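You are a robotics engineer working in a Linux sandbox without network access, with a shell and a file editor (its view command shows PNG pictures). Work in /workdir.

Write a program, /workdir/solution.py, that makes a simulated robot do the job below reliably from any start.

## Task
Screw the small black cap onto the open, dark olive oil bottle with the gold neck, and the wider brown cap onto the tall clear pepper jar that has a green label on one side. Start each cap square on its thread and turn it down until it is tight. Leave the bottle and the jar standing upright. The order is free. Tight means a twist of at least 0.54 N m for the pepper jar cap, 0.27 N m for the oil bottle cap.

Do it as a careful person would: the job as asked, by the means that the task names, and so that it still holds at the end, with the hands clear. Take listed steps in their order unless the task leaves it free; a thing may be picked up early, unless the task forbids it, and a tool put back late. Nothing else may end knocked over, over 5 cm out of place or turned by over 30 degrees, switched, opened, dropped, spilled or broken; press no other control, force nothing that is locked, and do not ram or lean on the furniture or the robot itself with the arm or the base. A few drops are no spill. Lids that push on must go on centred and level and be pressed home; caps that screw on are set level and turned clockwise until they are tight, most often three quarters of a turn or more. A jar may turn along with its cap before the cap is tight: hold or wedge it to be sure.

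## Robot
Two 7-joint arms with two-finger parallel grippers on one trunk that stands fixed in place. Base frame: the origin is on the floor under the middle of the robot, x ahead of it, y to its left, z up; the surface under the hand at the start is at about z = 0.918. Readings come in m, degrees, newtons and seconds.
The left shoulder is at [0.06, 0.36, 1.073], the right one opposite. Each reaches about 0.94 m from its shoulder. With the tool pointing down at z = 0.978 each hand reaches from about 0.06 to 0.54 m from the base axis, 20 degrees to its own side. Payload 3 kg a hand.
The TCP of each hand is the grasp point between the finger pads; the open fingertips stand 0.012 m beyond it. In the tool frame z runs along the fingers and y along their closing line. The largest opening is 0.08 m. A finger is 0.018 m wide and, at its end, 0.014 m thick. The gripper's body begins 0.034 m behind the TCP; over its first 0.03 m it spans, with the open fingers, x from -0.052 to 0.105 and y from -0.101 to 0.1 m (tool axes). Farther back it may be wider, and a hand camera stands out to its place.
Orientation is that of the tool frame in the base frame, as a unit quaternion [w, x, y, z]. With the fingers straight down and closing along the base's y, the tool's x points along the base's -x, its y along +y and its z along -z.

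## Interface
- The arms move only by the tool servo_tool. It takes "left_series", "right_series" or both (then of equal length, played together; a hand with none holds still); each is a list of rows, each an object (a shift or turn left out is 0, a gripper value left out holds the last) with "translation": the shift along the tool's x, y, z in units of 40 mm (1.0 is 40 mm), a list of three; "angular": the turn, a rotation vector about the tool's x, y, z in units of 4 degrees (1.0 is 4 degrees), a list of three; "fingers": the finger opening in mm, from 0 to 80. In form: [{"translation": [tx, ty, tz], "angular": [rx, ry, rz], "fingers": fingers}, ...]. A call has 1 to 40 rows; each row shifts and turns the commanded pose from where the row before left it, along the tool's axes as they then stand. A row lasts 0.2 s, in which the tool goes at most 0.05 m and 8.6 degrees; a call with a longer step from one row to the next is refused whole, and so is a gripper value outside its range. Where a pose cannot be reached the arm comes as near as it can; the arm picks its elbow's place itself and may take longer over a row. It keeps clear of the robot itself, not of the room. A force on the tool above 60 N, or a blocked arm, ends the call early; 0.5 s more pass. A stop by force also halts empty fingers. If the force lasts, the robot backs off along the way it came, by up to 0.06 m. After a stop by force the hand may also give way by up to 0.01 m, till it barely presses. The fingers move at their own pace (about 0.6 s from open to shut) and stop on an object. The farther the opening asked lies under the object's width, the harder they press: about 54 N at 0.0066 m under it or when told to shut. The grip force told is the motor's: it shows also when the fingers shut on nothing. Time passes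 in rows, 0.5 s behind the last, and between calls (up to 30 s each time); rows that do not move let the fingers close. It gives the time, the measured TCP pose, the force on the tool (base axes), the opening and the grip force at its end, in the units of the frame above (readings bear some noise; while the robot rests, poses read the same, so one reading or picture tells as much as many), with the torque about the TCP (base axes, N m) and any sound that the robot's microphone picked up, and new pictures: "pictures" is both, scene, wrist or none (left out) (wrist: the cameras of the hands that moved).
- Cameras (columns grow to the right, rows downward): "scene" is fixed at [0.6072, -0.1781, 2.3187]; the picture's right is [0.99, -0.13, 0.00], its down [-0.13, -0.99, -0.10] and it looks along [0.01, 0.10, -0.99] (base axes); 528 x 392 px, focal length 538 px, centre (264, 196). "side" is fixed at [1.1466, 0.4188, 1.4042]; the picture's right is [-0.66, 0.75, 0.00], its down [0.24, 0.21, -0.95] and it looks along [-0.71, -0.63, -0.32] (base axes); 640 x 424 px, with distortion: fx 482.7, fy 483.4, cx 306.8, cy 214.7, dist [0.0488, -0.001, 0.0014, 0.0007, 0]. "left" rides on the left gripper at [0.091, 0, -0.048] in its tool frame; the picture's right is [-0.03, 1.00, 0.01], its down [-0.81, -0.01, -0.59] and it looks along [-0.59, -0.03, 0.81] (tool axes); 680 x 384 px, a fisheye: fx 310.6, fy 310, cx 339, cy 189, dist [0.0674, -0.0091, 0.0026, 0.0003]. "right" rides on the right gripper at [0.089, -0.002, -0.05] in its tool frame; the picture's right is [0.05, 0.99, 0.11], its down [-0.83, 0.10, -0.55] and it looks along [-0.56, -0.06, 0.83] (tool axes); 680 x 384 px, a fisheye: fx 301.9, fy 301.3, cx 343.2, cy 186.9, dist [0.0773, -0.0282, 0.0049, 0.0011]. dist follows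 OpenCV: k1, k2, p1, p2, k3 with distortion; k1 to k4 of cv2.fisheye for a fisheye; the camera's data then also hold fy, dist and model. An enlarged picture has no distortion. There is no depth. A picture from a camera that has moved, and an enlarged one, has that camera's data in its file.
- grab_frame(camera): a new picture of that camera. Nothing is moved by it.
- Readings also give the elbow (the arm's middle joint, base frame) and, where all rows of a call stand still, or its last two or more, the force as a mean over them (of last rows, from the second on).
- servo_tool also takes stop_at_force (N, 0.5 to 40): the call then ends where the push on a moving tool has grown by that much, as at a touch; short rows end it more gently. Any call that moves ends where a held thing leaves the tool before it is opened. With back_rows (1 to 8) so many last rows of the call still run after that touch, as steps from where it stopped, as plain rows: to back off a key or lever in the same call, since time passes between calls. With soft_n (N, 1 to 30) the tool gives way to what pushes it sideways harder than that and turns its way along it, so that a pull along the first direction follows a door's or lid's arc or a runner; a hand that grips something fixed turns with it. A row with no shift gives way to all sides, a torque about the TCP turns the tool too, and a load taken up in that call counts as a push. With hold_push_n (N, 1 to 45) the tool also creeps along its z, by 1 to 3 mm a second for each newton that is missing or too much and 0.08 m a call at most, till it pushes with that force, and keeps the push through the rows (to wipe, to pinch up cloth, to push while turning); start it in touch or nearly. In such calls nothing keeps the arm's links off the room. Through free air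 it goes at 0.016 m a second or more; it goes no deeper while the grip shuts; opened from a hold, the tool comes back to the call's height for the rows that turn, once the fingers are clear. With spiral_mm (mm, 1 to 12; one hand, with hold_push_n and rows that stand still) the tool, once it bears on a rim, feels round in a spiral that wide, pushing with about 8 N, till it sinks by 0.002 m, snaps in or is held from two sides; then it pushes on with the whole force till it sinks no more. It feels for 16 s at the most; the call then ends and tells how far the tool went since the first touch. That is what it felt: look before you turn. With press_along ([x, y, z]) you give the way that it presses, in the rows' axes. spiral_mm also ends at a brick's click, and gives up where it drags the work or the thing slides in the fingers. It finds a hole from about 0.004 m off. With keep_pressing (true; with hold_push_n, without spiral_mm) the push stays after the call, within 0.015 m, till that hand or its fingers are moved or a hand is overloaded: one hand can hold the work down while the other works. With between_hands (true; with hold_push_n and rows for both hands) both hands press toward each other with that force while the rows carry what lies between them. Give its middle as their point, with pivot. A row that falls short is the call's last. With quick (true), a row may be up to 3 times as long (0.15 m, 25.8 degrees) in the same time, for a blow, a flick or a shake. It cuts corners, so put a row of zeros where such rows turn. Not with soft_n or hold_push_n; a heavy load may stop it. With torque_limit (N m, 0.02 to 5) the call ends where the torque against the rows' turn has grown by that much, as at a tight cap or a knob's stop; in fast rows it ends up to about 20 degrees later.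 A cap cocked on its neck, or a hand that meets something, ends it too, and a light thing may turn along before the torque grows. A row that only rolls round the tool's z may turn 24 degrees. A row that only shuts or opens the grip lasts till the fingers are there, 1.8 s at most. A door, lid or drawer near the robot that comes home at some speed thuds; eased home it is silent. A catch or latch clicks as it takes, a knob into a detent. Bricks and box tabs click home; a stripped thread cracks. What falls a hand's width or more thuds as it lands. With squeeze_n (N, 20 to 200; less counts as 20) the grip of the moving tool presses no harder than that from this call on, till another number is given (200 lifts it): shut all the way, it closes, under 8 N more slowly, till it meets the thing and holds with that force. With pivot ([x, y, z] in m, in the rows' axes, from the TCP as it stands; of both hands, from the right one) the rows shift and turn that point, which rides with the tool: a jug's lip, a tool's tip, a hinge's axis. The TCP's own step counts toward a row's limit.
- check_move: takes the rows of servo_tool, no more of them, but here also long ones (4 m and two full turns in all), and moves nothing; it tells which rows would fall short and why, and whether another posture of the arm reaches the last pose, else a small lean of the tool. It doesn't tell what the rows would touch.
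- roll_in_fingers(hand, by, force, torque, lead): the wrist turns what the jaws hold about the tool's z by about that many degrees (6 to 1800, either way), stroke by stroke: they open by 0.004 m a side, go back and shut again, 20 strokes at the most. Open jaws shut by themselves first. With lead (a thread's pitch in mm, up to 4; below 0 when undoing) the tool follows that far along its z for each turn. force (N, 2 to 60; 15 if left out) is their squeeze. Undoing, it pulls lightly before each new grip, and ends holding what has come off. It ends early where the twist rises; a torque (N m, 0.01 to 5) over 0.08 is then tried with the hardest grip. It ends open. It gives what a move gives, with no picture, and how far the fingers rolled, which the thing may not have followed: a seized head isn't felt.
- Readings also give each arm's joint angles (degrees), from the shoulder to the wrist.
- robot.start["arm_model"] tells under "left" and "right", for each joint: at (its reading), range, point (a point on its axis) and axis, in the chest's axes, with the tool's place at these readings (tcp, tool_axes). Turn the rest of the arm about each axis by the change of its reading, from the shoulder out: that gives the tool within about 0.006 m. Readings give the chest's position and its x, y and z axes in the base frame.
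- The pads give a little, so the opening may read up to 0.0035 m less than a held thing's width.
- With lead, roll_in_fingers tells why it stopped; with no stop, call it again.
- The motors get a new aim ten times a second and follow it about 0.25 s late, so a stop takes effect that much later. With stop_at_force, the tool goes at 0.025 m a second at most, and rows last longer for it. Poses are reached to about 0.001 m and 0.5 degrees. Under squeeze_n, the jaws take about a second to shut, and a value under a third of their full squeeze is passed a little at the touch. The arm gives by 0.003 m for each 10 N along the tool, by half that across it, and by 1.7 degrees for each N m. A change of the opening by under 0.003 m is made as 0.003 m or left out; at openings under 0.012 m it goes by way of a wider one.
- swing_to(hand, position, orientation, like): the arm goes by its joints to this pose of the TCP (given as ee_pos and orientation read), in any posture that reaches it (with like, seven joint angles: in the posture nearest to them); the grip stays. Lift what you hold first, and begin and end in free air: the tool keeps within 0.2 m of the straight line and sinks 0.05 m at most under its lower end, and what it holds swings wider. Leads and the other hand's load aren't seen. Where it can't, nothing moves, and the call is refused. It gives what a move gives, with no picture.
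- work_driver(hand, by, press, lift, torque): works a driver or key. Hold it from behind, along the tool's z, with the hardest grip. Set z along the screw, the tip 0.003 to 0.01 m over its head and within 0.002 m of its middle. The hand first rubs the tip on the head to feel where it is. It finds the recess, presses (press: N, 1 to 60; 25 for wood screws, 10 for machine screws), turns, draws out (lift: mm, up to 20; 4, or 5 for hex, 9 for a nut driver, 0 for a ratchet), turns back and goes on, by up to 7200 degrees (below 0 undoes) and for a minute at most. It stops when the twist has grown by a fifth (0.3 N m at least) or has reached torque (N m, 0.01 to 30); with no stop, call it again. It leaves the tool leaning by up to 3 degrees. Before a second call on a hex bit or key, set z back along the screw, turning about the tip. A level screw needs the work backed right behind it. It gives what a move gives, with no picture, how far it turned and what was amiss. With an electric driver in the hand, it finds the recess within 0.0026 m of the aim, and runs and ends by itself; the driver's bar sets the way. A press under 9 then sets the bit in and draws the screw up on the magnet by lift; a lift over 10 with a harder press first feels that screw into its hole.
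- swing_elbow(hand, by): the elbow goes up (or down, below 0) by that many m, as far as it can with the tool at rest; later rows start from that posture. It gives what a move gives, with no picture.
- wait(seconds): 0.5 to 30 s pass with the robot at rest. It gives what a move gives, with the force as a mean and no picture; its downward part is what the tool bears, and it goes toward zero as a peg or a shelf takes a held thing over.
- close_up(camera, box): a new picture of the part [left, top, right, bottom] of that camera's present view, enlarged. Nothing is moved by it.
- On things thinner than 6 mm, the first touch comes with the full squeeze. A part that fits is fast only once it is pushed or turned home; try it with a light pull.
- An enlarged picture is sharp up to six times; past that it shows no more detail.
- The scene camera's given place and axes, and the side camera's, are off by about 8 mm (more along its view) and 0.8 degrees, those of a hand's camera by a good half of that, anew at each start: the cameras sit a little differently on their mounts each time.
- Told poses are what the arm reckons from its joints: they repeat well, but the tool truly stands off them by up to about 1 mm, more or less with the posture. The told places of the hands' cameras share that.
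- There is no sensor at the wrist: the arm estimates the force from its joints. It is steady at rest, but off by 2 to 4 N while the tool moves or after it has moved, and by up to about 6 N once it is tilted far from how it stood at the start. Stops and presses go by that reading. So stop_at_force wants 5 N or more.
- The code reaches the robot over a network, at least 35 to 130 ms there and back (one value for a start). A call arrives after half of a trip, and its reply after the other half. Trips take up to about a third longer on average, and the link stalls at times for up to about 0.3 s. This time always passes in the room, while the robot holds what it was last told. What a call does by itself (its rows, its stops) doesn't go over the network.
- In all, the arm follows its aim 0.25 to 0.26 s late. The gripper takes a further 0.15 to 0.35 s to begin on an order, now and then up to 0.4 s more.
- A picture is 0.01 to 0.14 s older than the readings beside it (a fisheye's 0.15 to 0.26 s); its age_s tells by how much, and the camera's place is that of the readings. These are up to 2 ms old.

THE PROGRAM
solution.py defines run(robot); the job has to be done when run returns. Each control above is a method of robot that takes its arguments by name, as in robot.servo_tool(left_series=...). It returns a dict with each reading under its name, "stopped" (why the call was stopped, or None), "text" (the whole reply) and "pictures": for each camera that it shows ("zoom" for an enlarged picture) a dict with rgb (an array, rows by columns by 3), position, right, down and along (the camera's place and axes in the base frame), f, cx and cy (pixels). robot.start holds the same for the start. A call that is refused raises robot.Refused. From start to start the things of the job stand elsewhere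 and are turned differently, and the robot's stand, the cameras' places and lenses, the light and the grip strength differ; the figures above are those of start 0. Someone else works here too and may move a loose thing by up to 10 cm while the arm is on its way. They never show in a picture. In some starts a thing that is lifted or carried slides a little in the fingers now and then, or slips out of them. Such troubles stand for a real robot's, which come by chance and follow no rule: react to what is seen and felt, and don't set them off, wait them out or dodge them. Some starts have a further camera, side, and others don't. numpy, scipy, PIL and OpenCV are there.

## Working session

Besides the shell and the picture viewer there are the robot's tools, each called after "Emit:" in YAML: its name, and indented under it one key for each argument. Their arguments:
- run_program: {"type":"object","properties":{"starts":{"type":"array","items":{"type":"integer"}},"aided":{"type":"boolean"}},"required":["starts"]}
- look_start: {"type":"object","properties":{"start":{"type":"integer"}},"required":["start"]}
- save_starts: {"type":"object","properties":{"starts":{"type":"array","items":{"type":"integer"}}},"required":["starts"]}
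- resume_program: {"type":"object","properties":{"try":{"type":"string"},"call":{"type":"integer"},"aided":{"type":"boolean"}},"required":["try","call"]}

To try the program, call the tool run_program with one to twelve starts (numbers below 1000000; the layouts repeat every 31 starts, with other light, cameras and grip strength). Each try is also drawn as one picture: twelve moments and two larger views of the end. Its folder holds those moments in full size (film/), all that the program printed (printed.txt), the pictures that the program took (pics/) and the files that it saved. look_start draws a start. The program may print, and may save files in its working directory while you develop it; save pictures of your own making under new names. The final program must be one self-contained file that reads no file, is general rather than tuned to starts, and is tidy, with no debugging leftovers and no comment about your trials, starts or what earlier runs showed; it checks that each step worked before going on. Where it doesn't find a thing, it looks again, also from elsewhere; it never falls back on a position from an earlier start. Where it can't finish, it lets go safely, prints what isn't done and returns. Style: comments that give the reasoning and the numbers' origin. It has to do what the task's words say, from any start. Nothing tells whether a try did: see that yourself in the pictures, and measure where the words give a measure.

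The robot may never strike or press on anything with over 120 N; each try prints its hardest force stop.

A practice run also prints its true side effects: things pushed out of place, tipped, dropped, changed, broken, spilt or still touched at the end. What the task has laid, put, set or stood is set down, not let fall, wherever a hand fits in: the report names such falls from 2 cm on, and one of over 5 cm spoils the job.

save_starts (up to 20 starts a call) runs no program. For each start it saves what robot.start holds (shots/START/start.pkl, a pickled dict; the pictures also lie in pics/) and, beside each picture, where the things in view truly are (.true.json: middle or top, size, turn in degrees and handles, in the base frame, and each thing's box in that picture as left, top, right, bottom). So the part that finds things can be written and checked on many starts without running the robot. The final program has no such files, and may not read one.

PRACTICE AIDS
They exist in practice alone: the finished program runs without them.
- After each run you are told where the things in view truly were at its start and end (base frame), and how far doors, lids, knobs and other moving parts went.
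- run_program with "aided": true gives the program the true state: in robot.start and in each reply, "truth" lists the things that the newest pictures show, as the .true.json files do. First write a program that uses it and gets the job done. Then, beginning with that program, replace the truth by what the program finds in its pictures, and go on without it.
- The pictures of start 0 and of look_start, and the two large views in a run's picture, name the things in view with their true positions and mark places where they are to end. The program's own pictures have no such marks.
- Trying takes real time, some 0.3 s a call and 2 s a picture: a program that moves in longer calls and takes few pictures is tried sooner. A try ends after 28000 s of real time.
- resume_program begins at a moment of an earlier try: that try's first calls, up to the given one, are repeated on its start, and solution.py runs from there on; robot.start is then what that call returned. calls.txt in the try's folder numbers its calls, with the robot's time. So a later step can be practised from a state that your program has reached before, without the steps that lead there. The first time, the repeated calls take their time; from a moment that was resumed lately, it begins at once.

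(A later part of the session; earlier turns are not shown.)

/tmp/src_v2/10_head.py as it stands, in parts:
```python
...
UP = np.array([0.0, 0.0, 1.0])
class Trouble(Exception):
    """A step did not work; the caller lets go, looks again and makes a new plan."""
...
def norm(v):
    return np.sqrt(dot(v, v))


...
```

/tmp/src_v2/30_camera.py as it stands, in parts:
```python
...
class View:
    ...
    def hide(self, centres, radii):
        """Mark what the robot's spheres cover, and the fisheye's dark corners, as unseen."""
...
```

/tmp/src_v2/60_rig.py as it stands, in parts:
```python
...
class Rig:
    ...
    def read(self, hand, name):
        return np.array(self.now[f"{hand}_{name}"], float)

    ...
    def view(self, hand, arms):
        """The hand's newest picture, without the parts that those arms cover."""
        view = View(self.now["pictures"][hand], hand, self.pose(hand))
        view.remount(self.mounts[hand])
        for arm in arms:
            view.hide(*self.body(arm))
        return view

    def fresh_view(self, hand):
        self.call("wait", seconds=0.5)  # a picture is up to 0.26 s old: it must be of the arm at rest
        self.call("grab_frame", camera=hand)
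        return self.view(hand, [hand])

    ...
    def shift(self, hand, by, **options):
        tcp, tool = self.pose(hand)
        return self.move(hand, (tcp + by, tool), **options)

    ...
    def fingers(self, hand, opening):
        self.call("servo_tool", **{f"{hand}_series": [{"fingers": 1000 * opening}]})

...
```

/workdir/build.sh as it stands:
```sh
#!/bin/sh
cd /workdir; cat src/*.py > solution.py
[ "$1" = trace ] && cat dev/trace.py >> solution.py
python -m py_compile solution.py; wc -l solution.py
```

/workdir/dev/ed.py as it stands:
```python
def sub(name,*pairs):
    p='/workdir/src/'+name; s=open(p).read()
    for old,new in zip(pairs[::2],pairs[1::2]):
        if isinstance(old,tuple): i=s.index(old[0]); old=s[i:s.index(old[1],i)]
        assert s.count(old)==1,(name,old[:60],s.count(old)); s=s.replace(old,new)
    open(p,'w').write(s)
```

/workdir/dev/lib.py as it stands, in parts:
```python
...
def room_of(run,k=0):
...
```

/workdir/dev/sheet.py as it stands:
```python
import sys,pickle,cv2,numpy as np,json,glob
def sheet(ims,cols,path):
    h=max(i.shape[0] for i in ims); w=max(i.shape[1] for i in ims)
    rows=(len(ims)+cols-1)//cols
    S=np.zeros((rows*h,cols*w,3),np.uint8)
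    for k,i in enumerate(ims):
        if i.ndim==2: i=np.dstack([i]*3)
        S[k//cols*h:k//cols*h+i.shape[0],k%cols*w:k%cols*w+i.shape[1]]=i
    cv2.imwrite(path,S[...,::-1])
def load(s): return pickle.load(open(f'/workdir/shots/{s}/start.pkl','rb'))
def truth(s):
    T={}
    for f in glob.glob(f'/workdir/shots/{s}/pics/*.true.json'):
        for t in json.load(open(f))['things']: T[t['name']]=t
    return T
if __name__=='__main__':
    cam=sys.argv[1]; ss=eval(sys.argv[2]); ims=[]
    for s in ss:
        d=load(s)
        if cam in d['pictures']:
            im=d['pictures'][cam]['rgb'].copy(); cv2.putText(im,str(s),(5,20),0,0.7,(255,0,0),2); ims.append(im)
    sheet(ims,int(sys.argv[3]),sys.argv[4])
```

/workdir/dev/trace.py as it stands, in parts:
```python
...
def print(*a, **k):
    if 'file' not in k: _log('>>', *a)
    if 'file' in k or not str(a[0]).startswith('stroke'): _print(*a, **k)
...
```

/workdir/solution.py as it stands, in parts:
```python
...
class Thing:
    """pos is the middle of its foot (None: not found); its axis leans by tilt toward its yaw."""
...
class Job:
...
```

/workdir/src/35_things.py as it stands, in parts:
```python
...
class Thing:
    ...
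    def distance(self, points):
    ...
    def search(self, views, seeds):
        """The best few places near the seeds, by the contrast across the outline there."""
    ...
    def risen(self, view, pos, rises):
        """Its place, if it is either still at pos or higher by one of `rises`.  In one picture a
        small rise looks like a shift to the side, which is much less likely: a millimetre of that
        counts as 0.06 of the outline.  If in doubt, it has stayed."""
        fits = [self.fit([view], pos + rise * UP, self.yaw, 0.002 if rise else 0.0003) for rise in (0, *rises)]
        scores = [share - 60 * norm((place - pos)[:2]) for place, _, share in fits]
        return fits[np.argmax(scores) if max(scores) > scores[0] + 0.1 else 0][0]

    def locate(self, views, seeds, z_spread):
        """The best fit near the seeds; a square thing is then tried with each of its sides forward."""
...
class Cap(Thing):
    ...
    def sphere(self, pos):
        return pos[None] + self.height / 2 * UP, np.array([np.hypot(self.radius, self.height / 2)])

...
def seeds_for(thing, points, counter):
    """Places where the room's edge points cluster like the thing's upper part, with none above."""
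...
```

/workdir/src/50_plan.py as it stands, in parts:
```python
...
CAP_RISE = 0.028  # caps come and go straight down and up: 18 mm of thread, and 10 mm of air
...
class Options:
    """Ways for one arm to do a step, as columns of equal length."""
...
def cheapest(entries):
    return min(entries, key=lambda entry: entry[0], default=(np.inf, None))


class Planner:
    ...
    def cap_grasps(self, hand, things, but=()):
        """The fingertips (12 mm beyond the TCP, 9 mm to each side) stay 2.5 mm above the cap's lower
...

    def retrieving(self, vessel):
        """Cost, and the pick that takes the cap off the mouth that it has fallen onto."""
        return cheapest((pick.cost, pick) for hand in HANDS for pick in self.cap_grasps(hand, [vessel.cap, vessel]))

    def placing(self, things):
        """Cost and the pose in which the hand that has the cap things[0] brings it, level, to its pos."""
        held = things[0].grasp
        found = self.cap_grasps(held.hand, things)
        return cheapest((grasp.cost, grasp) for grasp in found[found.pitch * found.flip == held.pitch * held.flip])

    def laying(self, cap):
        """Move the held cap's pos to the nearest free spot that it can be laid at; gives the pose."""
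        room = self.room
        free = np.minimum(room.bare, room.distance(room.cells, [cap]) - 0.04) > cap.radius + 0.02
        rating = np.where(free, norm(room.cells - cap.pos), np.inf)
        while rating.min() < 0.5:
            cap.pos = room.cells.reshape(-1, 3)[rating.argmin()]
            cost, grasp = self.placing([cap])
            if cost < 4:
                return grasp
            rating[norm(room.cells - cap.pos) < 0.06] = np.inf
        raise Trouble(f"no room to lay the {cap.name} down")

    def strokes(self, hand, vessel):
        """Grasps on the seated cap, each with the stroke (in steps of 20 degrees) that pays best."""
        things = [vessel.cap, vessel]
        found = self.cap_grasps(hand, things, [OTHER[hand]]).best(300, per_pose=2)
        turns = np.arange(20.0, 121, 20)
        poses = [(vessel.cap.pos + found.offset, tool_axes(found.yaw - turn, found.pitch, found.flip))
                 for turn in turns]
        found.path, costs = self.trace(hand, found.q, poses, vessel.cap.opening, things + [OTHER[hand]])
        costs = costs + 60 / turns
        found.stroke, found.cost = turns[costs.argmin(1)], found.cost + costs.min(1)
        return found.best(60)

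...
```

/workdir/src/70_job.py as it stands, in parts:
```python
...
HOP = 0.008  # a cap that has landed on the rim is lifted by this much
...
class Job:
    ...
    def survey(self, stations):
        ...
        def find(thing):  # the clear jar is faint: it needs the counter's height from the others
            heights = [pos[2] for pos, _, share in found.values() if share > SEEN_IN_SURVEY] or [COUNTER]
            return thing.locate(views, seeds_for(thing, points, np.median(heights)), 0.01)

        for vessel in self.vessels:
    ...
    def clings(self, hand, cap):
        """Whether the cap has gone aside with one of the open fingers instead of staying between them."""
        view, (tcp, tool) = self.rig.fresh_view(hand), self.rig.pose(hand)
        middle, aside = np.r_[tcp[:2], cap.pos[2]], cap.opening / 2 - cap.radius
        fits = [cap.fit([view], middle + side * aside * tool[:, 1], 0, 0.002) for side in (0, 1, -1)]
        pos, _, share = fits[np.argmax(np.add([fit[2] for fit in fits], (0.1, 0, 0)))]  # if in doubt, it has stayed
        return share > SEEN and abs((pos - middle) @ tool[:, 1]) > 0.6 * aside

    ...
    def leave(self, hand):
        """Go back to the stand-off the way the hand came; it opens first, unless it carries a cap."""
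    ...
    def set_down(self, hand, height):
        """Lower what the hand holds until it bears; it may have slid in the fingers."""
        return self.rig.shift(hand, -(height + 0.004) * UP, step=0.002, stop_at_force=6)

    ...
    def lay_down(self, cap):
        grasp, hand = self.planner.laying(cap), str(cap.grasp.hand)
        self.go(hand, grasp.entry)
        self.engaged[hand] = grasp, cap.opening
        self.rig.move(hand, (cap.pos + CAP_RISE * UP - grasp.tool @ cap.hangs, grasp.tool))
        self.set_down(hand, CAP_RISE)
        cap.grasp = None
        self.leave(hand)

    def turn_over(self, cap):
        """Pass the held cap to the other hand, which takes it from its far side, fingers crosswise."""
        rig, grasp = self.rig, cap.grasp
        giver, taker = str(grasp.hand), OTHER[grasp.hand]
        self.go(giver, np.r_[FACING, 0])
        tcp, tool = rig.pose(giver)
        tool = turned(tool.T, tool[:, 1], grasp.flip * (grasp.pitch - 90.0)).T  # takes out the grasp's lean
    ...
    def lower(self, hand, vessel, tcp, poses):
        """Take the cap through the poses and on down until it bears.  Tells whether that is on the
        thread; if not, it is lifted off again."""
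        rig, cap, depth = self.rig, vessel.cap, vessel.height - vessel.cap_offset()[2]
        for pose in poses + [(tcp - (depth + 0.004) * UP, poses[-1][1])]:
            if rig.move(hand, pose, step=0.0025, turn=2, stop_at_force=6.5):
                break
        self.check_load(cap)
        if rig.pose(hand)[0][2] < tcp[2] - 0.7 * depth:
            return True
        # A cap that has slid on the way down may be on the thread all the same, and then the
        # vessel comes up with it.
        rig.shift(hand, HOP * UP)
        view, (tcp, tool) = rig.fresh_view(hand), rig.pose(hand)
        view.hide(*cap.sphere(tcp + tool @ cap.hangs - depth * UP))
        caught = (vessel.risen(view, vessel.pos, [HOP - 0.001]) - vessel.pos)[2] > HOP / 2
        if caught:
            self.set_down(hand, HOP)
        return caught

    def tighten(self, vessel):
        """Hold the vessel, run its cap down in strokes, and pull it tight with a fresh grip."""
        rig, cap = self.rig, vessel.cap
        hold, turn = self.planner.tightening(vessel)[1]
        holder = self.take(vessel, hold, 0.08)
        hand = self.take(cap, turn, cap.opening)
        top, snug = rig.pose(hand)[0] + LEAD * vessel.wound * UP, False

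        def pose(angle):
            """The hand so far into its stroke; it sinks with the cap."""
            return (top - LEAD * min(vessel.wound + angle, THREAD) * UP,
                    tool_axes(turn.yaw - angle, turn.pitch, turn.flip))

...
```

```bash
cd /workdir && export OMP_NUM_THREADS=1 OPENBLAS_NUM_THREADS=1 && python - <<'EOF'
exec(open('dev/ed.py').read())
sub('50_plan.py', ('    def laying(self, cap):', '    def strokes('),
'''    def laying(self, cap):
        """Move the held cap's pos to the nearest free spot that it can well be laid at; gives the pose."""
        room, spots = self.room, []
        free = np.minimum(room.bare, room.distance(room.cells, [cap]) - 0.04) > cap.radius + 0.02
        rating = np.where(free, norm(room.cells - cap.pos), np.inf)
        while rating.min() < 0.5 and cheapest(spots)[0] > 4:
            cap.pos = room.cells.reshape(-1, 3)[rating.argmin()]
            spots.append((*self.placing([cap]), cap.pos))
            rating[norm(room.cells - cap.pos) < 0.06] = np.inf
        if cheapest(spots)[0] == np.inf:
            raise Trouble(f"there is no room to lay the {cap.name} down")
        _, grasp, cap.pos = cheapest(spots)
        return grasp

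''')
sub('70_job.py',
'''        self.set_down(hand, CAP_RISE)
        cap.grasp = None
        self.leave(hand)
''',
'''        self.set_down(hand, CAP_RISE)
        for _ in range(4):  # a fresh grip frees a pad that has caught; if not, the hand keeps the cap
            self.rig.fingers(hand, cap.opening)
            if not self.clings(hand, cap):
                cap.grasp = None
                break
            self.rig.shift(hand, 0.001 * UP)
            self.rig.fingers(hand, 0)
        self.leave(hand)
''',
('        # A cap that has slid on the way down may be', '    def tighten('),
'''        # A cap that has slid on the way down may be on the thread all the same, and then the
        # vessel comes up with it: twice, since one that was pushed aside can also look higher.
        foot = vessel.pos
        for hops in (1, 2):
            rig.shift(hand, HOP * UP)
            view, (tcp, tool) = rig.fresh_view(hand), rig.pose(hand)
            view.hide(*cap.sphere(tcp + tool @ cap.hangs - depth * UP))
            before, foot = foot, vessel.risen(view, foot, [HOP - 0.001])
            if (foot - before)[2] < HOP / 2:
                if hops > 1:
                    rig.shift(hand, -HOP * UP, step=0.004)
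                return False
        self.set_down(hand, 2 * HOP)
        return True

''',
'''            return thing.locate(views, seeds_for(thing, points, np.median(heights)), 0.01)
''',
'''            last_seen = [] if thing.pos is None else [np.r_[thing.pos[:2], np.median(heights)]]
            return thing.locate(views, seeds_for(thing, points, np.median(heights)) + last_seen, 0.01)
''')
EOF
python - <<'EOF'
exec(open('/workdir/dev/lib.py').read())
p,T=room_of('069_start1',3)
b,j,bc,jc=T
print(j.pos,jc.pos,bc.pos)
p.room.things=[t for t in T if t.pos is not None]
jc.grasp=Options(hand='left',pitch=50,flip=1)
t=time.time(); g=p.laying(jc); print(jc.pos,g.cost,time.time()-t)
EOF
sed -n 655,720p runs/069_start26/log.txt | cut -c1-200
```

```text
[ 0.6804 -0.0791  0.9048] None [ 0.6792 -0.0799  1.0897]
1682   #590 t1006 servo l 1  [0.4873 0.138  1.1301] yaw 135.4 F [1.9, -1.5, -0.5] Tz -0.23 oF [-0.5, 2.1, 0.1] oTz -0.15 gap 0.0624 36.0    
1685 fit risen pepper jar [0.4873 0.1384 0.9078] moved [ 0.2 -0.1 -0. ] share 0.78 ERR [ 0.3  0.4 -1.2] yaw 0.8 tilt 0
1688   #593 t1009 servo l 7 {'stop_at_force': 6.5} [0.4907 0.1424 1.1335] yaw 134.8 F [2.3, -2.0, -0.7] Tz -0.35 oF [-0.6, 1.7, 0.1] oTz -0.11 gap 0.0624 36.1    
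1690   #594 t1010 servo l 3 {'stop_at_force': 6.5} [0.4907 0.1425 1.1265] yaw 134.9 F [2.1, -1.7, 1.7] Tz -0.15 oF [-0.6, 1.8, 0.1] oTz -0.09 gap 0.0624 36.1    
1691   #595 t1011 servo l 2 {'stop_at_force': 6.5} [0.4895 0.1406 1.1267] yaw 135.0 F [2.6, 0.2, 4.8] Tz -0.04 oF [-0.7, 1.0, -0.3] oTz -0.11 gap 0.0624 35.8    
1694   #596 t1013 servo l 3 {'stop_at_force': 6.5} [0.4876 0.139  1.1243] yaw 135.3 F [3.4, -1.0, 1.6] Tz -0.19 oF [-0.2, 1.6, 0.4] oTz -0.14 gap 0.0624 35.5   stopped in row 3 (left hand): the force 
1695   #597 t1014 servo l 1  [0.4876 0.1385 1.133 ] yaw 135.3 F [2.5, -1.2, -2.1] Tz -0.22 oF [-0.2, 1.6, 0.5] oTz -0.11 gap 0.0624 35.9    
1698 fit risen pepper jar [0.4848 0.1356 0.9079] moved [-2.3 -2.8  0. ] share 0.65 ERR [-0.2 -0.4 -1.1] yaw 0.8 tilt 0
1700   #600 t1016 servo l 2  [0.4867 0.1385 1.1488] yaw 135.1 F [2.3, -0.9, -1.5] Tz -0.17 oF [-0.1, 2.0, -0.1] oTz -0.2 gap 0.0624 36.2    
1702 fit risen brown cap [0.4872 0.1391 1.1319] moved [-0.1  0.2  0. ] share 0.66 ERR [ 0.2  0.1 -1.1] yaw -61.0 tilt 180
1702 fit pepper jar 1 [0.4854 0.1364 0.9073] moved [-1.7 -2.1 -0.5] yaw 74.0 share 0.73 ERR [ 0.4  0.4 -1.7] yaw 1.0 tilt 0
1706   #603 t1020 servo l 9 {'stop_at_force': 6.5} [0.4835 0.1341 1.1291] yaw 135.0 F [2.2, -1.9, -0.4] Tz -0.24 oF [-0.4, 2.3, 0.5] oTz -0.2 gap 0.0624 36.3    
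1708   #604 t1021 servo l 2 {'stop_at_force': 6.5} [0.4838 0.135  1.1267] yaw 135.0 F [1.9, -1.3, -0.7] Tz -0.19 oF [-0.4, 2.2, 0.5] oTz -0.21 gap 0.0624 36.1    
1709   #605 t1022 servo l 2 {'stop_at_force': 6.5} [0.4839 0.1339 1.1232] yaw 135.1 F [1.1, -0.8, 0.0] Tz 0.03 oF [-0.2, 2.3, 0.5] oTz -0.22 gap 0.0624 36.0    
1711   #606 t1023 servo l 10 {'stop_at_force': 6.5} [0.4837 0.1337 1.1224] yaw 135.1 F [2.1, -0.8, 0.4] Tz -0.05 oF [-0.8, 2.2, 1.9] oTz -0.2 gap 0.0624 36.4   stopped in row 3 (left hand): the force 
1713   #607 t1024 servo l 1  [0.4836 0.1339 1.1298] yaw 135.2 F [2.8, -1.7, -1.3] Tz -0.27 oF [-0.7, 2.1, 2.0] oTz -0.16 gap 0.0624 35.7    
1715 fit risen pepper jar [0.4858 0.1367 0.9072] moved [ 0.4  0.4 -0.1] share 0.77 ERR [-0.2  0.7 -1.8] yaw 1.0 tilt 0
1718   #610 t1027 servo l 7 {'stop_at_force': 6.5} [0.4889 0.139  1.1332] yaw 135.1 F [1.6, -2.3, -0.4] Tz -0.25 oF [-0.3, 0.9, 0.0] oTz -0.14 gap 0.0624 36.2    
1720   #611 t1028 servo l 3 {'stop_at_force': 6.5} [0.4882 0.1394 1.1267] yaw 135.0 F [1.8, -1.8, 2.2] Tz -0.22 oF [-0.1, 0.9, -0.1] oTz -0.14 gap 0.0624 36.4    
1722   #612 t1029 servo l 2 {'stop_at_force': 6.5} [0.4848 0.1356 1.1266] yaw 134.7 F [3.2, -0.7, 3.7] Tz -0.27 oF [-0.3, 1.9, -0.1] oTz -0.12 gap 0.0624 36.2    
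1724   #613 t1030 servo l 3 {'stop_at_force': 6.5} [0.4847 0.1359 1.1251] yaw 134.7 F [2.6, -0.7, 0.1] Tz -0.13 oF [-0.3, 1.3, -0.1] oTz -0.15 gap 0.0624 35.8   stopped in row 3 (left hand): the force
1725   #614 t1031 servo l 1  [0.4845 0.1359 1.1336] yaw 134.8 F [2.0, -2.1, -1.6] Tz -0.44 oF [-0.2, 1.3, -0.7] oTz -0.14 gap 0.0624 36.0    
1727 fit risen pepper jar [0.4811 0.1324 0.9074] moved [-4.3 -4.   0.1] share 0.72 ERR [-1.9  0.4 -1.6] yaw 1.0 tilt 0
1729   #617 t1033 servo l 2  [0.486  0.1361 1.1478] yaw 135.2 F [1.2, -1.3, -0.5] Tz -0.15 oF [0.7, 2.2, -0.3] oTz -0.17 gap 0.0624 36.3    
1732 fit risen brown cap [0.4863 0.136  1.1314] moved [ 0.1 -0.5 -0. ] share 0.66 ERR [ 0.3  0.  -0.6] yaw -61.0 tilt 180
1732 fit pepper jar 1 [0.4825 0.1325 0.9071] moved [-2.9 -3.9 -0.3] yaw 74.0 share 0.81 ERR [-0.5  0.5 -1.9] yaw 1.0 tilt 0
1735   #620 t1037 servo l 8 {'stop_at_force': 6.5} [0.4835 0.1338 1.1291] yaw 135.1 F [2.7, -0.6, -0.4] Tz -0.11 oF [1.0, 2.2, -0.8] oTz -0.1 gap 0.0624 35.6    
1737   #621 t1038 servo l 2 {'stop_at_force': 6.5} [0.4836 0.1338 1.1256] yaw 134.7 F [2.1, -1.4, -0.1] Tz -0.13 oF [1.4, 1.9, -0.8] oTz -0.1 gap 0.0624 36.1    
1739   #622 t1039 servo l 2 {'stop_at_force': 6.5} [0.4827 0.1339 1.1231] yaw 135.2 F [2.6, -1.5, 0.3] Tz -0.21 oF [1.2, 1.2, -0.6] oTz -0.05 gap 0.0624 36.2    
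1741   #623 t1040 servo l 10 {'stop_at_force': 6.5} [0.4829 0.1339 1.1221] yaw 135.2 F [2.8, -1.6, 0.7] Tz -0.23 oF [1.3, 0.6, -1.0] oTz -0.02 gap 0.0624 36.2   stopped in row 3 (left hand): the force
1742   #624 t1041 servo l 1  [0.4824 0.134  1.1304] yaw 135.2 F [2.3, -0.9, -1.8] Tz -0.29 oF [1.6, 0.6, -0.9] oTz -0.04 gap 0.0624 36.1    
1745 fit risen pepper jar [0.4825 0.1327 0.9071] moved [0.  0.2 0. ] share 0.77 ERR [-0.5  0.7 -1.9] yaw 1.0 tilt 0
1748   #627 t1044 servo l 6 {'stop_at_force': 6.5} [0.488  0.1387 1.1327] yaw 135.0 F [1.3, -1.1, -0.6] Tz -0.21 oF [0.7, -0.2, -0.4] oTz -0.01 gap 0.0624 36.0    
1750   #628 t1045 servo l 3 {'stop_at_force': 6.5} [0.4879 0.1384 1.1261] yaw 135.0 F [2.8, -1.6, -0.2] Tz -0.23 oF [0.7, -0.2, -0.5] oTz -0.02 gap 0.0624 35.8    
1751   #629 t1046 servo l 2 {'stop_at_force': 6.5} [0.4852 0.1353 1.1261] yaw 135.0 F [3.7, -1.9, 1.4] Tz -0.3 oF [0.9, -0.4, -0.6] oTz -0.01 gap 0.0624 36.1    
1754   #630 t1048 servo l 3 {'stop_at_force': 6.5} [0.4854 0.1352 1.1244] yaw 135.1 F [2.3, -1.8, 1.2] Tz -0.17 oF [0.6, 0.3, 0.1] oTz -0.14 gap 0.0624 35.6   stopped in row 3 (left hand): the force o
1755   #631 t1048 servo l 1  [0.4852 0.1352 1.133 ] yaw 135.1 F [2.6, -1.7, -2.5] Tz -0.31 oF [0.4, 0.3, 0.2] oTz -0.14 gap 0.0624 35.9    
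1758 fit risen pepper jar [0.479  0.1299 0.9127] moved [-3.6 -2.6  5.7] share 0.79 ERR [-1.  -0.1  3.7] yaw 2.0 tilt 0
1761   #634 t1052 servo l 7 {'stop_at_force': 6} [0.4856 0.1354 1.1244] yaw 135.1 F [2.9, -1.7, 1.0] Tz -0.09 oF [0.4, 0.4, 0.2] oTz -0.16 gap 0.0624 36.0   stopped in row 7 (left hand): the force on 
1763   #635 t1053 servo l 1  [0.4856 0.1354 1.1243] yaw 135.1 F [2.9, -1.9, 0.4] Tz -0.1 oF [0.4, 0.3, 0.2] oTz -0.15 gap 0.0663 0.1    
1764   #636 t1054 servo l 1  [0.4856 0.1354 1.1243] yaw 135.1 F [3.0, -1.8, 0.7] Tz -0.1 oF [0.3, 0.3, 0.1] oTz -0.14 gap 0.08 0.2    
1765 fit brown cap 1 [0.4871 0.1376 1.0877] moved [1.5 2.2 1.7] yaw 0.0 share 0.34 ERR [  2.1   3.6 -18.3] yaw -61.0 tilt 180
1765 fit brown cap 1 [0.4833 0.1378 1.09  ] moved [ 3.9 -3.8  4. ] yaw 0.0 share 0.24 ERR [ -1.7   3.8 -16. ] yaw -61.0 tilt 180
1766 fit brown cap 1 [0.49   0.1313 1.0879] moved [-1.8  2.2  1.8] yaw 0.0 share 0.15 ERR [  5.   -2.7 -18.1] yaw -61.0 tilt 180
1766   #639 t1056 servo l 1  [0.4856 0.1354 1.1243] yaw 135.1 F [2.9, -1.7, 0.5] Tz -0.1 oF [0.4, 0.3, 0.2] oTz -0.15 gap 0.08 0.0    
1768   #640 t1058 servo l 8  [0.5027 0.1529 1.1978] yaw 135.1 F [2.3, -1.3, -0.4] Tz -0.26 oF [0.5, 0.6, 0.5] oTz -0.11 gap 0.08 0.0    
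1770 fit brown cap 1 [0.4828 0.1331 1.0847] moved [ 0.3  0.7 -1.3] yaw 0.0 share 0.23 ERR [ -2.2  -0.9 -21.3] yaw -61.0 tilt 180
1770 !! TROUBLE the brown cap is not where it should be
1770 >> Looking again, since the brown cap is not where it should be.
1770 == WITHDRAW
1772   #643 t1061 swing l 0  [0.4694 0.2943 1.3238] yaw 110.5 F [1.2, -1.8, -0.7] Tz -0.07 oF [0.6, 1.2, -0.2] oTz -0.12 gap 0.08 0.0 dq 0   
1774   #644 t1063 swing l 0  [0.364  0.4135 1.4313] yaw 90.2 F [1.6, -0.9, -0.6] Tz -0.11 oF [0.4, 1.5, 0.4] oTz -0.28 gap 0.08 0.1 dq 1   
1774 == SURVEY [ 0.511  0.224  1.483 21.    58.8  ]
1775   #645 t1064 servo l 2  [0.3143 0.4135 1.399 ] yaw 90.3 F [1.0, -1.9, -0.1] Tz 0.0 oF [-0.3, 2.2, -0.5] oTz -0.2 gap 0.08 0.1    
1775   #646 t1065 servo l 1  [0.3139 0.4136 1.3994] yaw 90.3 F [0.8, -0.9, 0.1] Tz 0.04 oF [-1.0, 2.1, -0.4] oTz -0.22 gap 0.08 0.0    
1776   #647 t1066 servo r 2  [ 0.3137 -0.4135  1.4002] yaw 89.8 F [1.0, 0.9, -0.5] Tz -0.13 oF [1.2, -1.4, -0.2] oTz -0.09 gap 0.08 0.0    
1777   #648 t1067 servo r 1  [ 0.3142 -0.4134  1.4002] yaw 89.8 F [0.3, 0.6, 0.0] Tz -0.07 oF [1.3, -1.3, -0.1] oTz -0.09 gap 0.08 0.0    
1782   #649 t1070 servo l 13  [0.4305 0.4439 1.4227] yaw 115.8 F [1.8, -1.4, -1.0] Tz 0.01 oF [-0.1, 1.3, 0.2] oTz -0.2 gap 0.08 0.1    
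1787   #650 t1073 servo l 13  [0.2908 0.4736 1.4529] yaw 131.0 F [1.1, 0.3, 0.3] Tz -0.15 oF [0.8, 0.1, -0.2] oTz -0.13 gap 0.08 0.0    
1791   #651 t1076 servo l 13  [0.291  0.5239 1.4233] yaw 71.0 F [2.4, -1.8, 1.0] Tz -0.05 oF [-0.5, 1.8, 0.0] oTz -0.29 gap 0.08 0.0    
1796   #652 t1080 servo l 13  [0.2919 0.2945 1.504 ] yaw 81.2 F [1.2, -1.9, -1.5] Tz -0.06 oF [0.0, 1.6, -0.8] oTz -0.21 gap 0.08 0.1    
1801   #653 t1083 servo l 13  [0.2912 0.1037 1.4228] yaw 96.3 F [0.5, -1.1, -0.8] Tz 0.07 oF [-0.7, 1.7, -0.4] oTz -0.19 gap 0.08 0.0    
1805   #654 t1086 servo l 13  [0.4211 0.0645 1.4033] yaw 130.7 F [1.1, -0.9, -2.1] Tz -0.18 oF [2.0, 1.4, -0.4] oTz 0.09 gap 0.08 0.2    
1809   #655 t1089 servo l 13  [0.5508 0.1937 1.3733] yaw 106.0 F [2.5, -1.2, -1.1] Tz -0.06 oF [-0.6, 2.9, -0.2] oTz -0.24 gap 0.08 0.0    
1813   #656 t1092 servo l 13  [0.43   0.2743 1.4726] yaw 61.0 F [1.0, -1.6, -0.2] Tz -0.09 oF [-0.5, 1.2, -0.6] oTz -0.07 gap 0.08 0.1    
1818   #657 t1096 servo l 13  [0.6109 0.3435 1.3728] yaw 41.2 F [0.2, -1.9, 0.1] Tz -0.03 oF [-0.9, 0.9, -1.1] oTz -0.09 gap 0.08 0.0    Traceback (most recent call last):
  File "<stdin>", line 7, in <module>
  File "/workdir/src/50_plan.py", line 150, in laying
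    rating = np.where(free, norm(room.cells - cap.pos), np.inf)
                                 ~~~~~~~~~~~^~~~~~~~~
TypeError: unsupported operand type(s) for -: 'float' and 'NoneType'
```

```bash
cd /workdir && export OMP_NUM_THREADS=1 OPENBLAS_NUM_THREADS=1 && python - <<'EOF'
exec(open('dev/ed.py').read())
sub('70_job.py',
('        # A cap that has slid on the way down may be', '    def tighten('),
'''        # A cap that has slid on the way down may be on the thread all the same, and then the
        # vessel comes up with it.  One that was pushed aside can look higher too: a second hop tells.
        foot = vessel.pos
        for hops in (1, 2):
            rig.shift(hand, HOP * UP)
            view, (tcp, tool) = rig.fresh_view(hand), rig.pose(hand)
            view.hide(*cap.sphere(tcp + tool @ cap.hangs - depth * UP))
            change = vessel.risen(view, foot, [HOP - 0.001]) - foot
            foot, caught = foot + change, change[2] > HOP / 2
            if not caught or norm(change[:2]) < 0.0015:
                break
        if caught:
            self.set_down(hand, hops * HOP)
        elif hops > 1:
            rig.shift(hand, -HOP * UP)
        return caught

''')
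EOF
python - <<'EOF'
exec(open('/workdir/dev/lib.py').read())
p,T=room_of('069_start1',3)
b,j,bc,jc=T
jc.pos,bc.pos=bc.pos,None
p.room.things=[t for t in T if t.pos is not None]
jc.grasp=Options(hand='left',pitch=50,flip=1)
t=time.time(); g=p.laying(jc); print(jc.pos,g.cost,time.time()-t)
EOF
grep -h "risen \(pepper\|oil\)" runs/0[3-6]*/log.txt | awk '{print}' | python3 -c "
import sys,re
for l in sys.stdin:
    m=re.search(r'moved \[([^\]]*)\]',l); v=list(map(float,m.group(1).split()))
    if v[2]>4: print(l.strip()[:150])
"
```

```text
1758 fit risen pepper jar [0.479  0.1299 0.9127] moved [-3.6 -2.6  5.7] share 0.79 ERR [-1.  -0.1  3.7] yaw 2.0 tilt 0Traceback (most recent call last):
  File "<stdin>", line 7, in <module>
  File "/workdir/src/50_plan.py", line 156, in laying
    raise Trouble(f"there is no room to lay the {cap.name} down")
Trouble: there is no room to lay the brown cap down
```

```bash
cd /workdir && export OMP_NUM_THREADS=1 OPENBLAS_NUM_THREADS=1 && python - <<'EOF'
exec(open('dev/ed.py').read())
sub('50_plan.py', ('    def retrieving(self, vessel):', '    def placing('),
'''    def retrieving(self, vessel):
        """Cost, and the pick that takes the cap off the mouth that it has fallen onto.  A hand that
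        leans far onto its camera is the last choice, since it cannot lay the cap down."""
        return cheapest((pick.cost + 5 * (0 < pick.pitch * pick.flip < 70), pick)
                        for hand in HANDS for pick in self.cap_grasps(hand, [vessel.cap, vessel]))

''')
EOF
./build.sh && cat > /tmp/p.py <<'EOF'


def run(robot):
    np.set_printoptions(precision=4, suppress=True); array = np.array
    job = Job(robot); rig = job.rig; h = 'right'
    rig.mounts = {'left': array([ 0.0001,  0.0005, -0.0057,  0.0002,  0.0036,  0.0005]), 'right': array([-0.0012,  0.0034, -0.0041, -0.0053, -0.0063, -0.008 ])}
    _fit = Thing.fit
    def _fit2(self, views, pos, yaw, z):
        r = _fit(self, views, pos, yaw, z); print('  fit', self.name, r[0].round(4), '%.2f' % r[2]); return r
    Thing.fit = _fit2
    cap = job.caps[0]; cap.pos = array([.67, .07, .9055])
    for _ in range(4):
        rig.fingers(h, cap.opening)
        c = job.clings(h, cap); print(c)
        if not c: break
        rig.shift(h, 0.001 * UP); rig.fingers(h, 0)
    rig.shift(h, .08 * UP, step=.012)
EOF
cat /tmp/p.py >> solution.py
```

```text
1837 solution.py
```

Emit:
resume_program:
  try: "069_start13"
  call: 168
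  aided: true

```text
start 13: the program ran to its end; ended at 279 s after 9 calls; force stops 0; side effects: none; picture: runs/072_start13/film.png
truly, at the start (base frame, m): olive oil bottle middle [0.493, -0.042, 1.027], turned -114.0 degrees; pepper jar middle [0.62, -0.121, 1.004], turned 61.0 degrees; vinegar bottle cap middle [0.594, -0.313, 1.166], turned -160.0 degrees; paper bag middle [0.605, -0.307, 1.038]; vinegar bottle middle [0.594, -0.312, 1.039], turned -160.0 degrees; paper towel roll middle [0.562, -0.518, 1.077], turned -163.0 degrees
truly, at the end (base frame, m): olive oil bottle middle [0.493, -0.041, 1.027], turned -114.0 degrees; pepper jar middle [0.62, -0.121, 1.004], turned 61.0 degrees; oil bottle cap middle [0.671, 0.069, 0.915], turned -74.0 degrees; pepper jar cap middle [0.771, 0.01, 0.917], turned -128.0 degrees; salt jar clasp middle [0.782, 0.337, 0.991], turned to 0.0 degrees (shut 0.0, open 100.0); salt jar lid middle [0.824, 0.332, 0.986], turned to -0.0 degrees (shut 0.0, open 125.0); salt jar middle [0.825, 0.332, 0.942], turned -97.0 degrees; squash half middle [0.962, -0.148, 0.979], turned -122.0 degrees; squash end middle [0.891, -0.232, 0.956], turned -170.0 degrees; paper bag middle [0.605, -0.307, 1.038]; vinegar bottle middle [0.594, -0.312, 1.039], turned -160.0 degrees; carving board middle [1.031, -0.053, 0.925], turned -85.0 degrees; ice cream scoop middle [1.064, 0.005, 0.961], turned -145.0 degrees; vinegar bottle cap middle [0.594, -0.313, 1.166], turned -160.0 degrees; squash end middle [0.954, -0.253, 0.956], turned -132.0 degrees
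truly, parts that move: salt jar clasp turns from 0 (shut) to 100 (open) degrees: 0 at the start, 0 to 0 on the way, 0 at the end; salt jar lid turns from 0 (shut) to 125 (open) degrees: -0 at the start, -0 to -0 on the way, -0 at the end
  fit black cap [0.6743 0.0622 0.9057] 0.24
  fit black cap [0.6741 0.0902 0.9051] 0.08
  fit black cap [0.6724 0.0583 0.9068] 0.74
True
  fit black cap [0.6694 0.0692 0.9063] 0.82
  fit black cap [0.6693 0.0748 0.9057] 0.16
  fit black cap [0.6694 0.0692 0.9063] 0.82
False
```

```bash
cd /workdir && ./build.sh && awk 'length>120' solution.py | wc -l && python -m pyflakes solution.py 2>/dev/null; cp solution.py out/final_v3.py; rm -rf /tmp/src_v3; cp -r src /tmp/src_v3
```

```text
1837 solution.py
0
```

Emit:
run_program:
  starts: [12418,22681,37223,48229,55918,65127,86115,108529]

```text
start 12418: the program ran to its end; ended at 570 s after 319 calls; force stops 0; side effects: none; picture: runs/073_start12418/film.png
truly, at the start (base frame, m): olive oil bottle middle [0.887, 0.155, 1.038], turned -142.0 degrees; pepper jar middle [0.752, 0.483, 1.015], turned -100.0 degrees; ice cream scoop middle [0.459, 0.046, 0.972], turned 36.0 degrees; glass lid middle [0.458, -0.346, 1.025], turned 173.0 degrees; squash half middle [0.42, 0.17, 0.995], turned 54.0 degrees; carving board middle [0.489, 0.105, 0.936], turned 96.0 degrees; squash end middle [0.56, 0.307, 0.967], turned 50.0 degrees; squash half middle [0.556, 0.201, 0.99], turned 60.0 degrees
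truly, at the end (base frame, m): olive oil bottle middle [0.887, 0.154, 1.038], turned -142.0 degrees; pepper jar middle [0.751, 0.501, 1.015], turned -99.0 degrees; glass lid middle [0.458, -0.346, 1.025], turned 173.0 degrees
truly, parts that move: salt jar lid turns from 0 (shut) to 125 (open) degrees: -0 at the start, -0 to -0 on the way, -0 at the end; salt jar clasp turns from 0 (shut) to 100 (open) degrees: 0 at the start, 0 to 0 on the way, 0 at the end; mixer speed dial turns from 0 (shut) to 120 (open) degrees: 0 at the start, 0 to 0 on the way, 0 at the end
The black cap is tight on the oil bottle: 0.52 N m after 274 degrees.
The brown cap is tight on the pepper jar: 1.06 N m after 274 degrees.

start 22681: the program ran to its end; ended at 456 s after 259 calls; force stops 0; side effects: none; picture: runs/073_start22681/film.png
truly, at the start (base frame, m): olive oil bottle middle [0.502, 0.016, 1.044], turned 140.0 degrees; pepper jar middle [0.545, -0.121, 1.021], turned 33.0 degrees; vinegar bottle cap middle [0.491, -0.256, 1.183], turned -165.0 degrees; paper bag middle [0.503, -0.251, 1.055]; vinegar bottle middle [0.491, -0.256, 1.057], turned -165.0 degrees; paper towel roll middle [0.373, -0.474, 1.091], turned -81.0 degrees; salt jar clasp middle [0.677, 0.41, 1.008], turned to 0.0 degrees (shut 0.0, open 100.0); salt jar lid middle [0.718, 0.424, 1.003], turned to -0.0 degrees (shut 0.0, open 125.0); paper towel stand middle [0.372, -0.474, 1.101], turned -51.0 degrees; squash end middle [0.795, -0.204, 0.973], turned -175.0 degrees
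truly, at the end (base frame, m): olive oil bottle middle [0.504, 0.016, 1.044], turned 137.0 degrees; pepper jar middle [0.538, -0.106, 1.021], turned 34.0 degrees; vinegar bottle cap middle [0.491, -0.256, 1.183], turned -165.0 degrees; paper towel roll middle [0.373, -0.474, 1.091], turned -81.0 degrees; paper bag middle [0.503, -0.251, 1.055]; vinegar bottle middle [0.491, -0.256, 1.057], turned -165.0 degrees
truly, parts that move: salt jar clasp turns from 0 (shut) to 100 (open) degrees: 0 at the start, 0 to 0 on the way, 0 at the end; salt jar lid turns from 0 (shut) to 125 (open) degrees: -0 at the start, -0 to -0 on the way, -0 at the end; food cupboard right door turns from 0 (shut) to 105 (open) degrees: 0 at the start, 0 to 0 on the way, 0 at the end
The black cap is tight on the oil bottle: 0.60 N m after 275 degrees.
The brown cap is tight on the pepper jar: 1.01 N m after 274 degrees.

start 37223: the program ran to its end; ended at 428 s after 256 calls; force stops 0; side effects: none; picture: runs/073_start37223/film.png
truly, at the start (base frame, m): olive oil bottle middle [0.463, -0.063, 1.041], turned -52.0 degrees; pepper jar middle [0.614, -0.045, 1.018], turned -9.0 degrees; vinegar bottle cap middle [0.564, -0.332, 1.18], turned -154.0 degrees; paper bag middle [0.575, -0.325, 1.052]; vinegar bottle middle [0.564, -0.331, 1.054], turned -154.0 degrees; paper towel roll middle [0.477, -0.561, 1.079], turned -79.0 degrees; salt jar lid middle [0.68, 0.377, 1.0], turned to -0.0 degrees (shut 0.0, open 125.0); salt jar clasp middle [0.648, 0.405, 1.005], turned to 0.0 degrees (shut 0.0, open 100.0); oil bottle cap middle [0.666, 0.093, 0.929], turned -38.0 degrees; salt jar middle [0.681, 0.377, 0.956], turned -131.0 degrees
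truly, at the end (base frame, m): olive oil bottle middle [0.466, -0.063, 1.041], turned -52.0 degrees; pepper jar middle [0.614, -0.046, 1.018], turned -7.0 degrees; vinegar bottle cap middle [0.564, -0.332, 1.18], turned -154.0 degrees; paper towel roll middle [0.477, -0.561, 1.079], turned -79.0 degrees; paper bag middle [0.575, -0.325, 1.052]
truly, parts that move: salt jar lid turns from 0 (shut) to 125 (open) degrees: -0 at the start, -0 to -0 on the way, -0 at the end; salt jar clasp turns from 0 (shut) to 100 (open) degrees: 0 at the start, 0 to 0 on the way, 0 at the end
The black cap is tight on the oil bottle: 0.97 N m after 273 degrees.
The brown cap is tight on the pepper jar: 1.05 N m after 273 degrees.

start 48229: the program ran to its end; ended at 418 s after 243 calls; force stops 0; side effects: none; picture: runs/073_start48229/film.png
truly, at the start (base frame, m): olive oil bottle middle [0.362, -0.086, 1.045], turned 110.0 degrees; pepper jar middle [0.686, -0.074, 1.022], turned 175.0 degrees; vinegar bottle cap middle [0.538, -0.207, 1.184], turned -162.0 degrees; paper bag middle [0.549, -0.201, 1.056]; paper towel roll middle [0.499, -0.515, 1.1], turned -105.0 degrees; vinegar bottle middle [0.538, -0.206, 1.058], turned -162.0 degrees; paper towel stand middle [0.498, -0.514, 1.103], turned -75.0 degrees
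truly, at the end (base frame, m): olive oil bottle middle [0.362, -0.088, 1.045], turned 110.0 degrees; pepper jar middle [0.701, -0.074, 1.022], turned 175.0 degrees; vinegar bottle cap middle [0.538, -0.207, 1.184], turned -162.0 degrees; paper towel roll middle [0.499, -0.515, 1.1], turned -105.0 degrees; oil bottle cap middle [0.362, -0.088, 1.16], turned -17.0 degrees
truly, parts that move: salt jar clasp turns from 0 (shut) to 100 (open) degrees: 0 at the start, 0 to 0 on the way, 0 at the end; salt jar lid turns from 0 (shut) to 125 (open) degrees: -0 at the start, -0 to -0 on the way, -0 at the end; food cupboard right door turns from 0 (shut) to 105 (open) degrees: 0 at the start, 0 to 0 on the way, 0 at the end; mixer speed dial turns from 0 (shut) to 120 (open) degrees: 0 at the start, 0 to 0 on the way, 0 at the end
The black cap is tight on the oil bottle: 0.95 N m after 269 degrees.
The brown cap is tight on the pepper jar: 0.99 N m after 273 degrees.

start 55918: the program ran to its end; ended at 606 s after 311 calls; force stops 0; side effects: none; picture: runs/073_start55918/film.png
truly, at the start (base frame, m): olive oil bottle middle [0.678, 0.312, 1.026], turned -87.0 degrees; pepper jar middle [0.667, 0.409, 1.003], turned 4.0 degrees; ice cream scoop middle [0.405, 0.08, 0.96], turned 38.0 degrees; squash half middle [0.364, 0.203, 0.985], turned 55.0 degrees; squash half middle [0.498, 0.238, 0.977], turned 61.0 degrees; carving board middle [0.435, 0.14, 0.925], turned 98.0 degrees; squash end middle [0.499, 0.344, 0.956], turned 51.0 degrees; squash end middle [0.563, 0.327, 0.955], turned 13.0 degrees
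truly, at the end (base frame, m): olive oil bottle middle [0.68, 0.313, 1.026], turned -89.0 degrees; pepper jar middle [0.654, 0.416, 1.003], turned 5.0 degrees; glass lid middle [0.419, -0.343, 1.018], turned -170.0 degrees; oil bottle cap middle [0.68, 0.313, 1.142], turned -46.0 degrees; pepper jar cap middle [0.654, 0.416, 1.093], turned -146.0 degrees
truly, parts that move: salt jar lid turns from 0 (shut) to 125 (open) degrees: -0 at the start, -0 to -0 on the way, -0 at the end; salt jar clasp turns from 0 (shut) to 100 (open) degrees: 0 at the start, 0 to 0 on the way, 0 at the end
The black cap is tight on the oil bottle: 0.55 N m after 273 degrees.
Looking again, since the pepper jar is not where it should be.
The brown cap is tight on the pepper jar: 0.77 N m after 268 degrees.

start 65127: the program ran to its end; ended at 469 s after 272 calls; force stops 0; side effects: none; picture: runs/073_start65127/film.png
truly, at the start (base frame, m): olive oil bottle middle [0.518, 0.172, 1.04], turned -164.0 degrees; pepper jar middle [0.464, -0.087, 1.017], turned -103.0 degrees; vinegar bottle cap middle [0.51, -0.233, 1.179], turned -162.0 degrees; salt jar clasp middle [0.647, 0.386, 1.004], turned to 0.0 degrees (shut 0.0, open 100.0); paper bag middle [0.521, -0.227, 1.051]; salt jar lid middle [0.689, 0.384, 0.998], turned to -0.0 degrees (shut 0.0, open 125.0); vinegar bottle middle [0.51, -0.232, 1.052], turned -162.0 degrees; salt jar middle [0.69, 0.384, 0.955], turned -92.0 degrees; oil bottle cap middle [0.673, 0.145, 0.928], turned -137.0 degrees; paper towel roll middle [0.397, -0.472, 1.08], turned -131.0 degrees; pepper jar cap middle [0.617, 0.029, 0.93], turned -52.0 degrees
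truly, at the end (base frame, m): olive oil bottle middle [0.522, 0.17, 1.04], turned -164.0 degrees; pepper jar middle [0.464, -0.072, 1.017], turned -100.0 degrees; vinegar bottle cap middle [0.51, -0.233, 1.179], turned -162.0 degrees; paper towel roll middle [0.397, -0.472, 1.08], turned -131.0 degrees; oil bottle cap middle [0.522, 0.17, 1.155], turned -92.0 degrees
truly, parts that move: salt jar clasp turns from 0 (shut) to 100 (open) degrees: 0 at the start, 0 to 0 on the way, 0 at the end; salt jar lid turns from 0 (shut) to 125 (open) degrees: -0 at the start, -0 to -0 on the way, -0 at the end; food cupboard right door turns from 0 (shut) to 105 (open) degrees: 0 at the start, 0 to 0 on the way, 0 at the end
The black cap is tight on the oil bottle: 0.57 N m after 275 degrees.
The brown cap is tight on the pepper jar: 0.92 N m after 274 degrees.

start 86115: the program ran to its end; ended at 426 s after 286 calls; force stops 0; side effects: none; picture: runs/073_start86115/film.png
truly, at the start (base frame, m): olive oil bottle middle [0.443, -0.075, 1.028], turned 120.0 degrees; pepper jar middle [0.665, -0.099, 1.005], turned -33.0 degrees; vinegar bottle cap middle [0.514, -0.254, 1.167], turned -158.0 degrees; paper bag middle [0.525, -0.247, 1.039]; vinegar bottle middle [0.514, -0.253, 1.041], turned -158.0 degrees; salt jar clasp middle [0.588, 0.331, 0.993], turned to 0.0 degrees (shut 0.0, open 100.0); paper towel roll middle [0.501, -0.508, 1.084], turned -83.0 degrees; salt jar lid middle [0.621, 0.358, 0.987], turned to -0.0 degrees (shut 0.0, open 125.0); oil bottle cap middle [0.597, 0.154, 0.916], turned -75.0 degrees; salt jar middle [0.621, 0.358, 0.943], turned -51.0 degrees
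truly, at the end (base frame, m): olive oil bottle middle [0.442, -0.077, 1.028], turned 120.0 degrees; pepper jar middle [0.666, -0.095, 1.005], turned -35.0 degrees; vinegar bottle cap middle [0.514, -0.254, 1.167], turned -158.0 degrees; paper towel roll middle [0.501, -0.508, 1.084], turned -83.0 degrees; oil bottle cap middle [0.442, -0.077, 1.144], turned -90.0 degrees
truly, parts that move: salt jar clasp turns from 0 (shut) to 100 (open) degrees: 0 at the start, 0 to 0 on the way, 0 at the end; salt jar lid turns from 0 (shut) to 125 (open) degrees: -0 at the start, -0 to -0 on the way, -0 at the end; food cupboard right door turns from 0 (shut) to 105 (open) degrees: 0 at the start, 0 to 0 on the way, 0 at the end
The black cap is tight on the oil bottle: 0.64 N m after 273 degrees.
The brown cap is tight on the pepper jar: 0.82 N m after 272 degrees.

start 108529: the program ran to its end; ended at 566 s after 306 calls; force stops 0; side effects: none; picture: runs/073_start108529/film.png
truly, at the start (base frame, m): olive oil bottle middle [0.46, 0.027, 1.04], turned -93.0 degrees; pepper jar middle [0.468, -0.174, 1.017], turned -135.0 degrees; vinegar bottle cap middle [0.483, -0.319, 1.179], turned -165.0 degrees; paper bag middle [0.495, -0.314, 1.051]; vinegar bottle middle [0.483, -0.318, 1.053], turned -165.0 degrees; paper towel roll middle [0.439, -0.6, 1.08], turned -125.0 degrees; salt jar clasp middle [0.649, 0.353, 1.004], turned to 0.0 degrees (shut 0.0, open 100.0)
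truly, at the end (base frame, m): olive oil bottle middle [0.466, 0.028, 1.04], turned -93.0 degrees; pepper jar middle [0.466, -0.16, 1.017], turned -134.0 degrees; vinegar bottle cap middle [0.483, -0.319, 1.179], turned -165.0 degrees; paper towel roll middle [0.439, -0.6, 1.08], turned -125.0 degrees; paper bag middle [0.495, -0.314, 1.051]; pepper jar cap middle [0.466, -0.16, 1.107], turned 5.0 degrees; vinegar bottle middle [0.483, -0.318, 1.053], turned -165.0 degrees
truly, parts that move: salt jar clasp turns from 0 (shut) to 100 (open) degrees: 0 at the start, 0 to 0 on the way, 0 at the end; salt jar lid turns from 0 (shut) to 125 (open) degrees: -0 at the start, -0 to -0 on the way, -0 at the end
The black cap is tight on the oil bottle: 0.55 N m after 271 degrees.
The brown cap is tight on the pepper jar: 0.97 N m after 273 degrees.
Looking again, since the left arm was stopped: stopped in row 11 (left hand): the held thing left the tool; the commanded pose is now the measured one.
```

```bash
cd /workdir; cat dev/ends.py; python dev/ends.py 073
```

```text
import sys,glob
from PIL import Image, ImageDraw
R=sorted(glob.glob(f'/workdir/runs/{sys.argv[1]}_start*'))
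im=Image.new('RGB',(1920,300*((len(R)+1)//2)))
for i,r in enumerate(R):
    a=Image.open(r+'/film.png').convert('RGB'); a=a.crop((0,a.height-400,a.width,a.height)).resize((960,300),Image.LANCZOS); ImageDraw.Draw(a).text((2,2),r.split('start')[-1],fill=(255,255,0)); im.paste(a,(960*(i%2),300*(i//2)))
im.save('/tmp/m.png')
```

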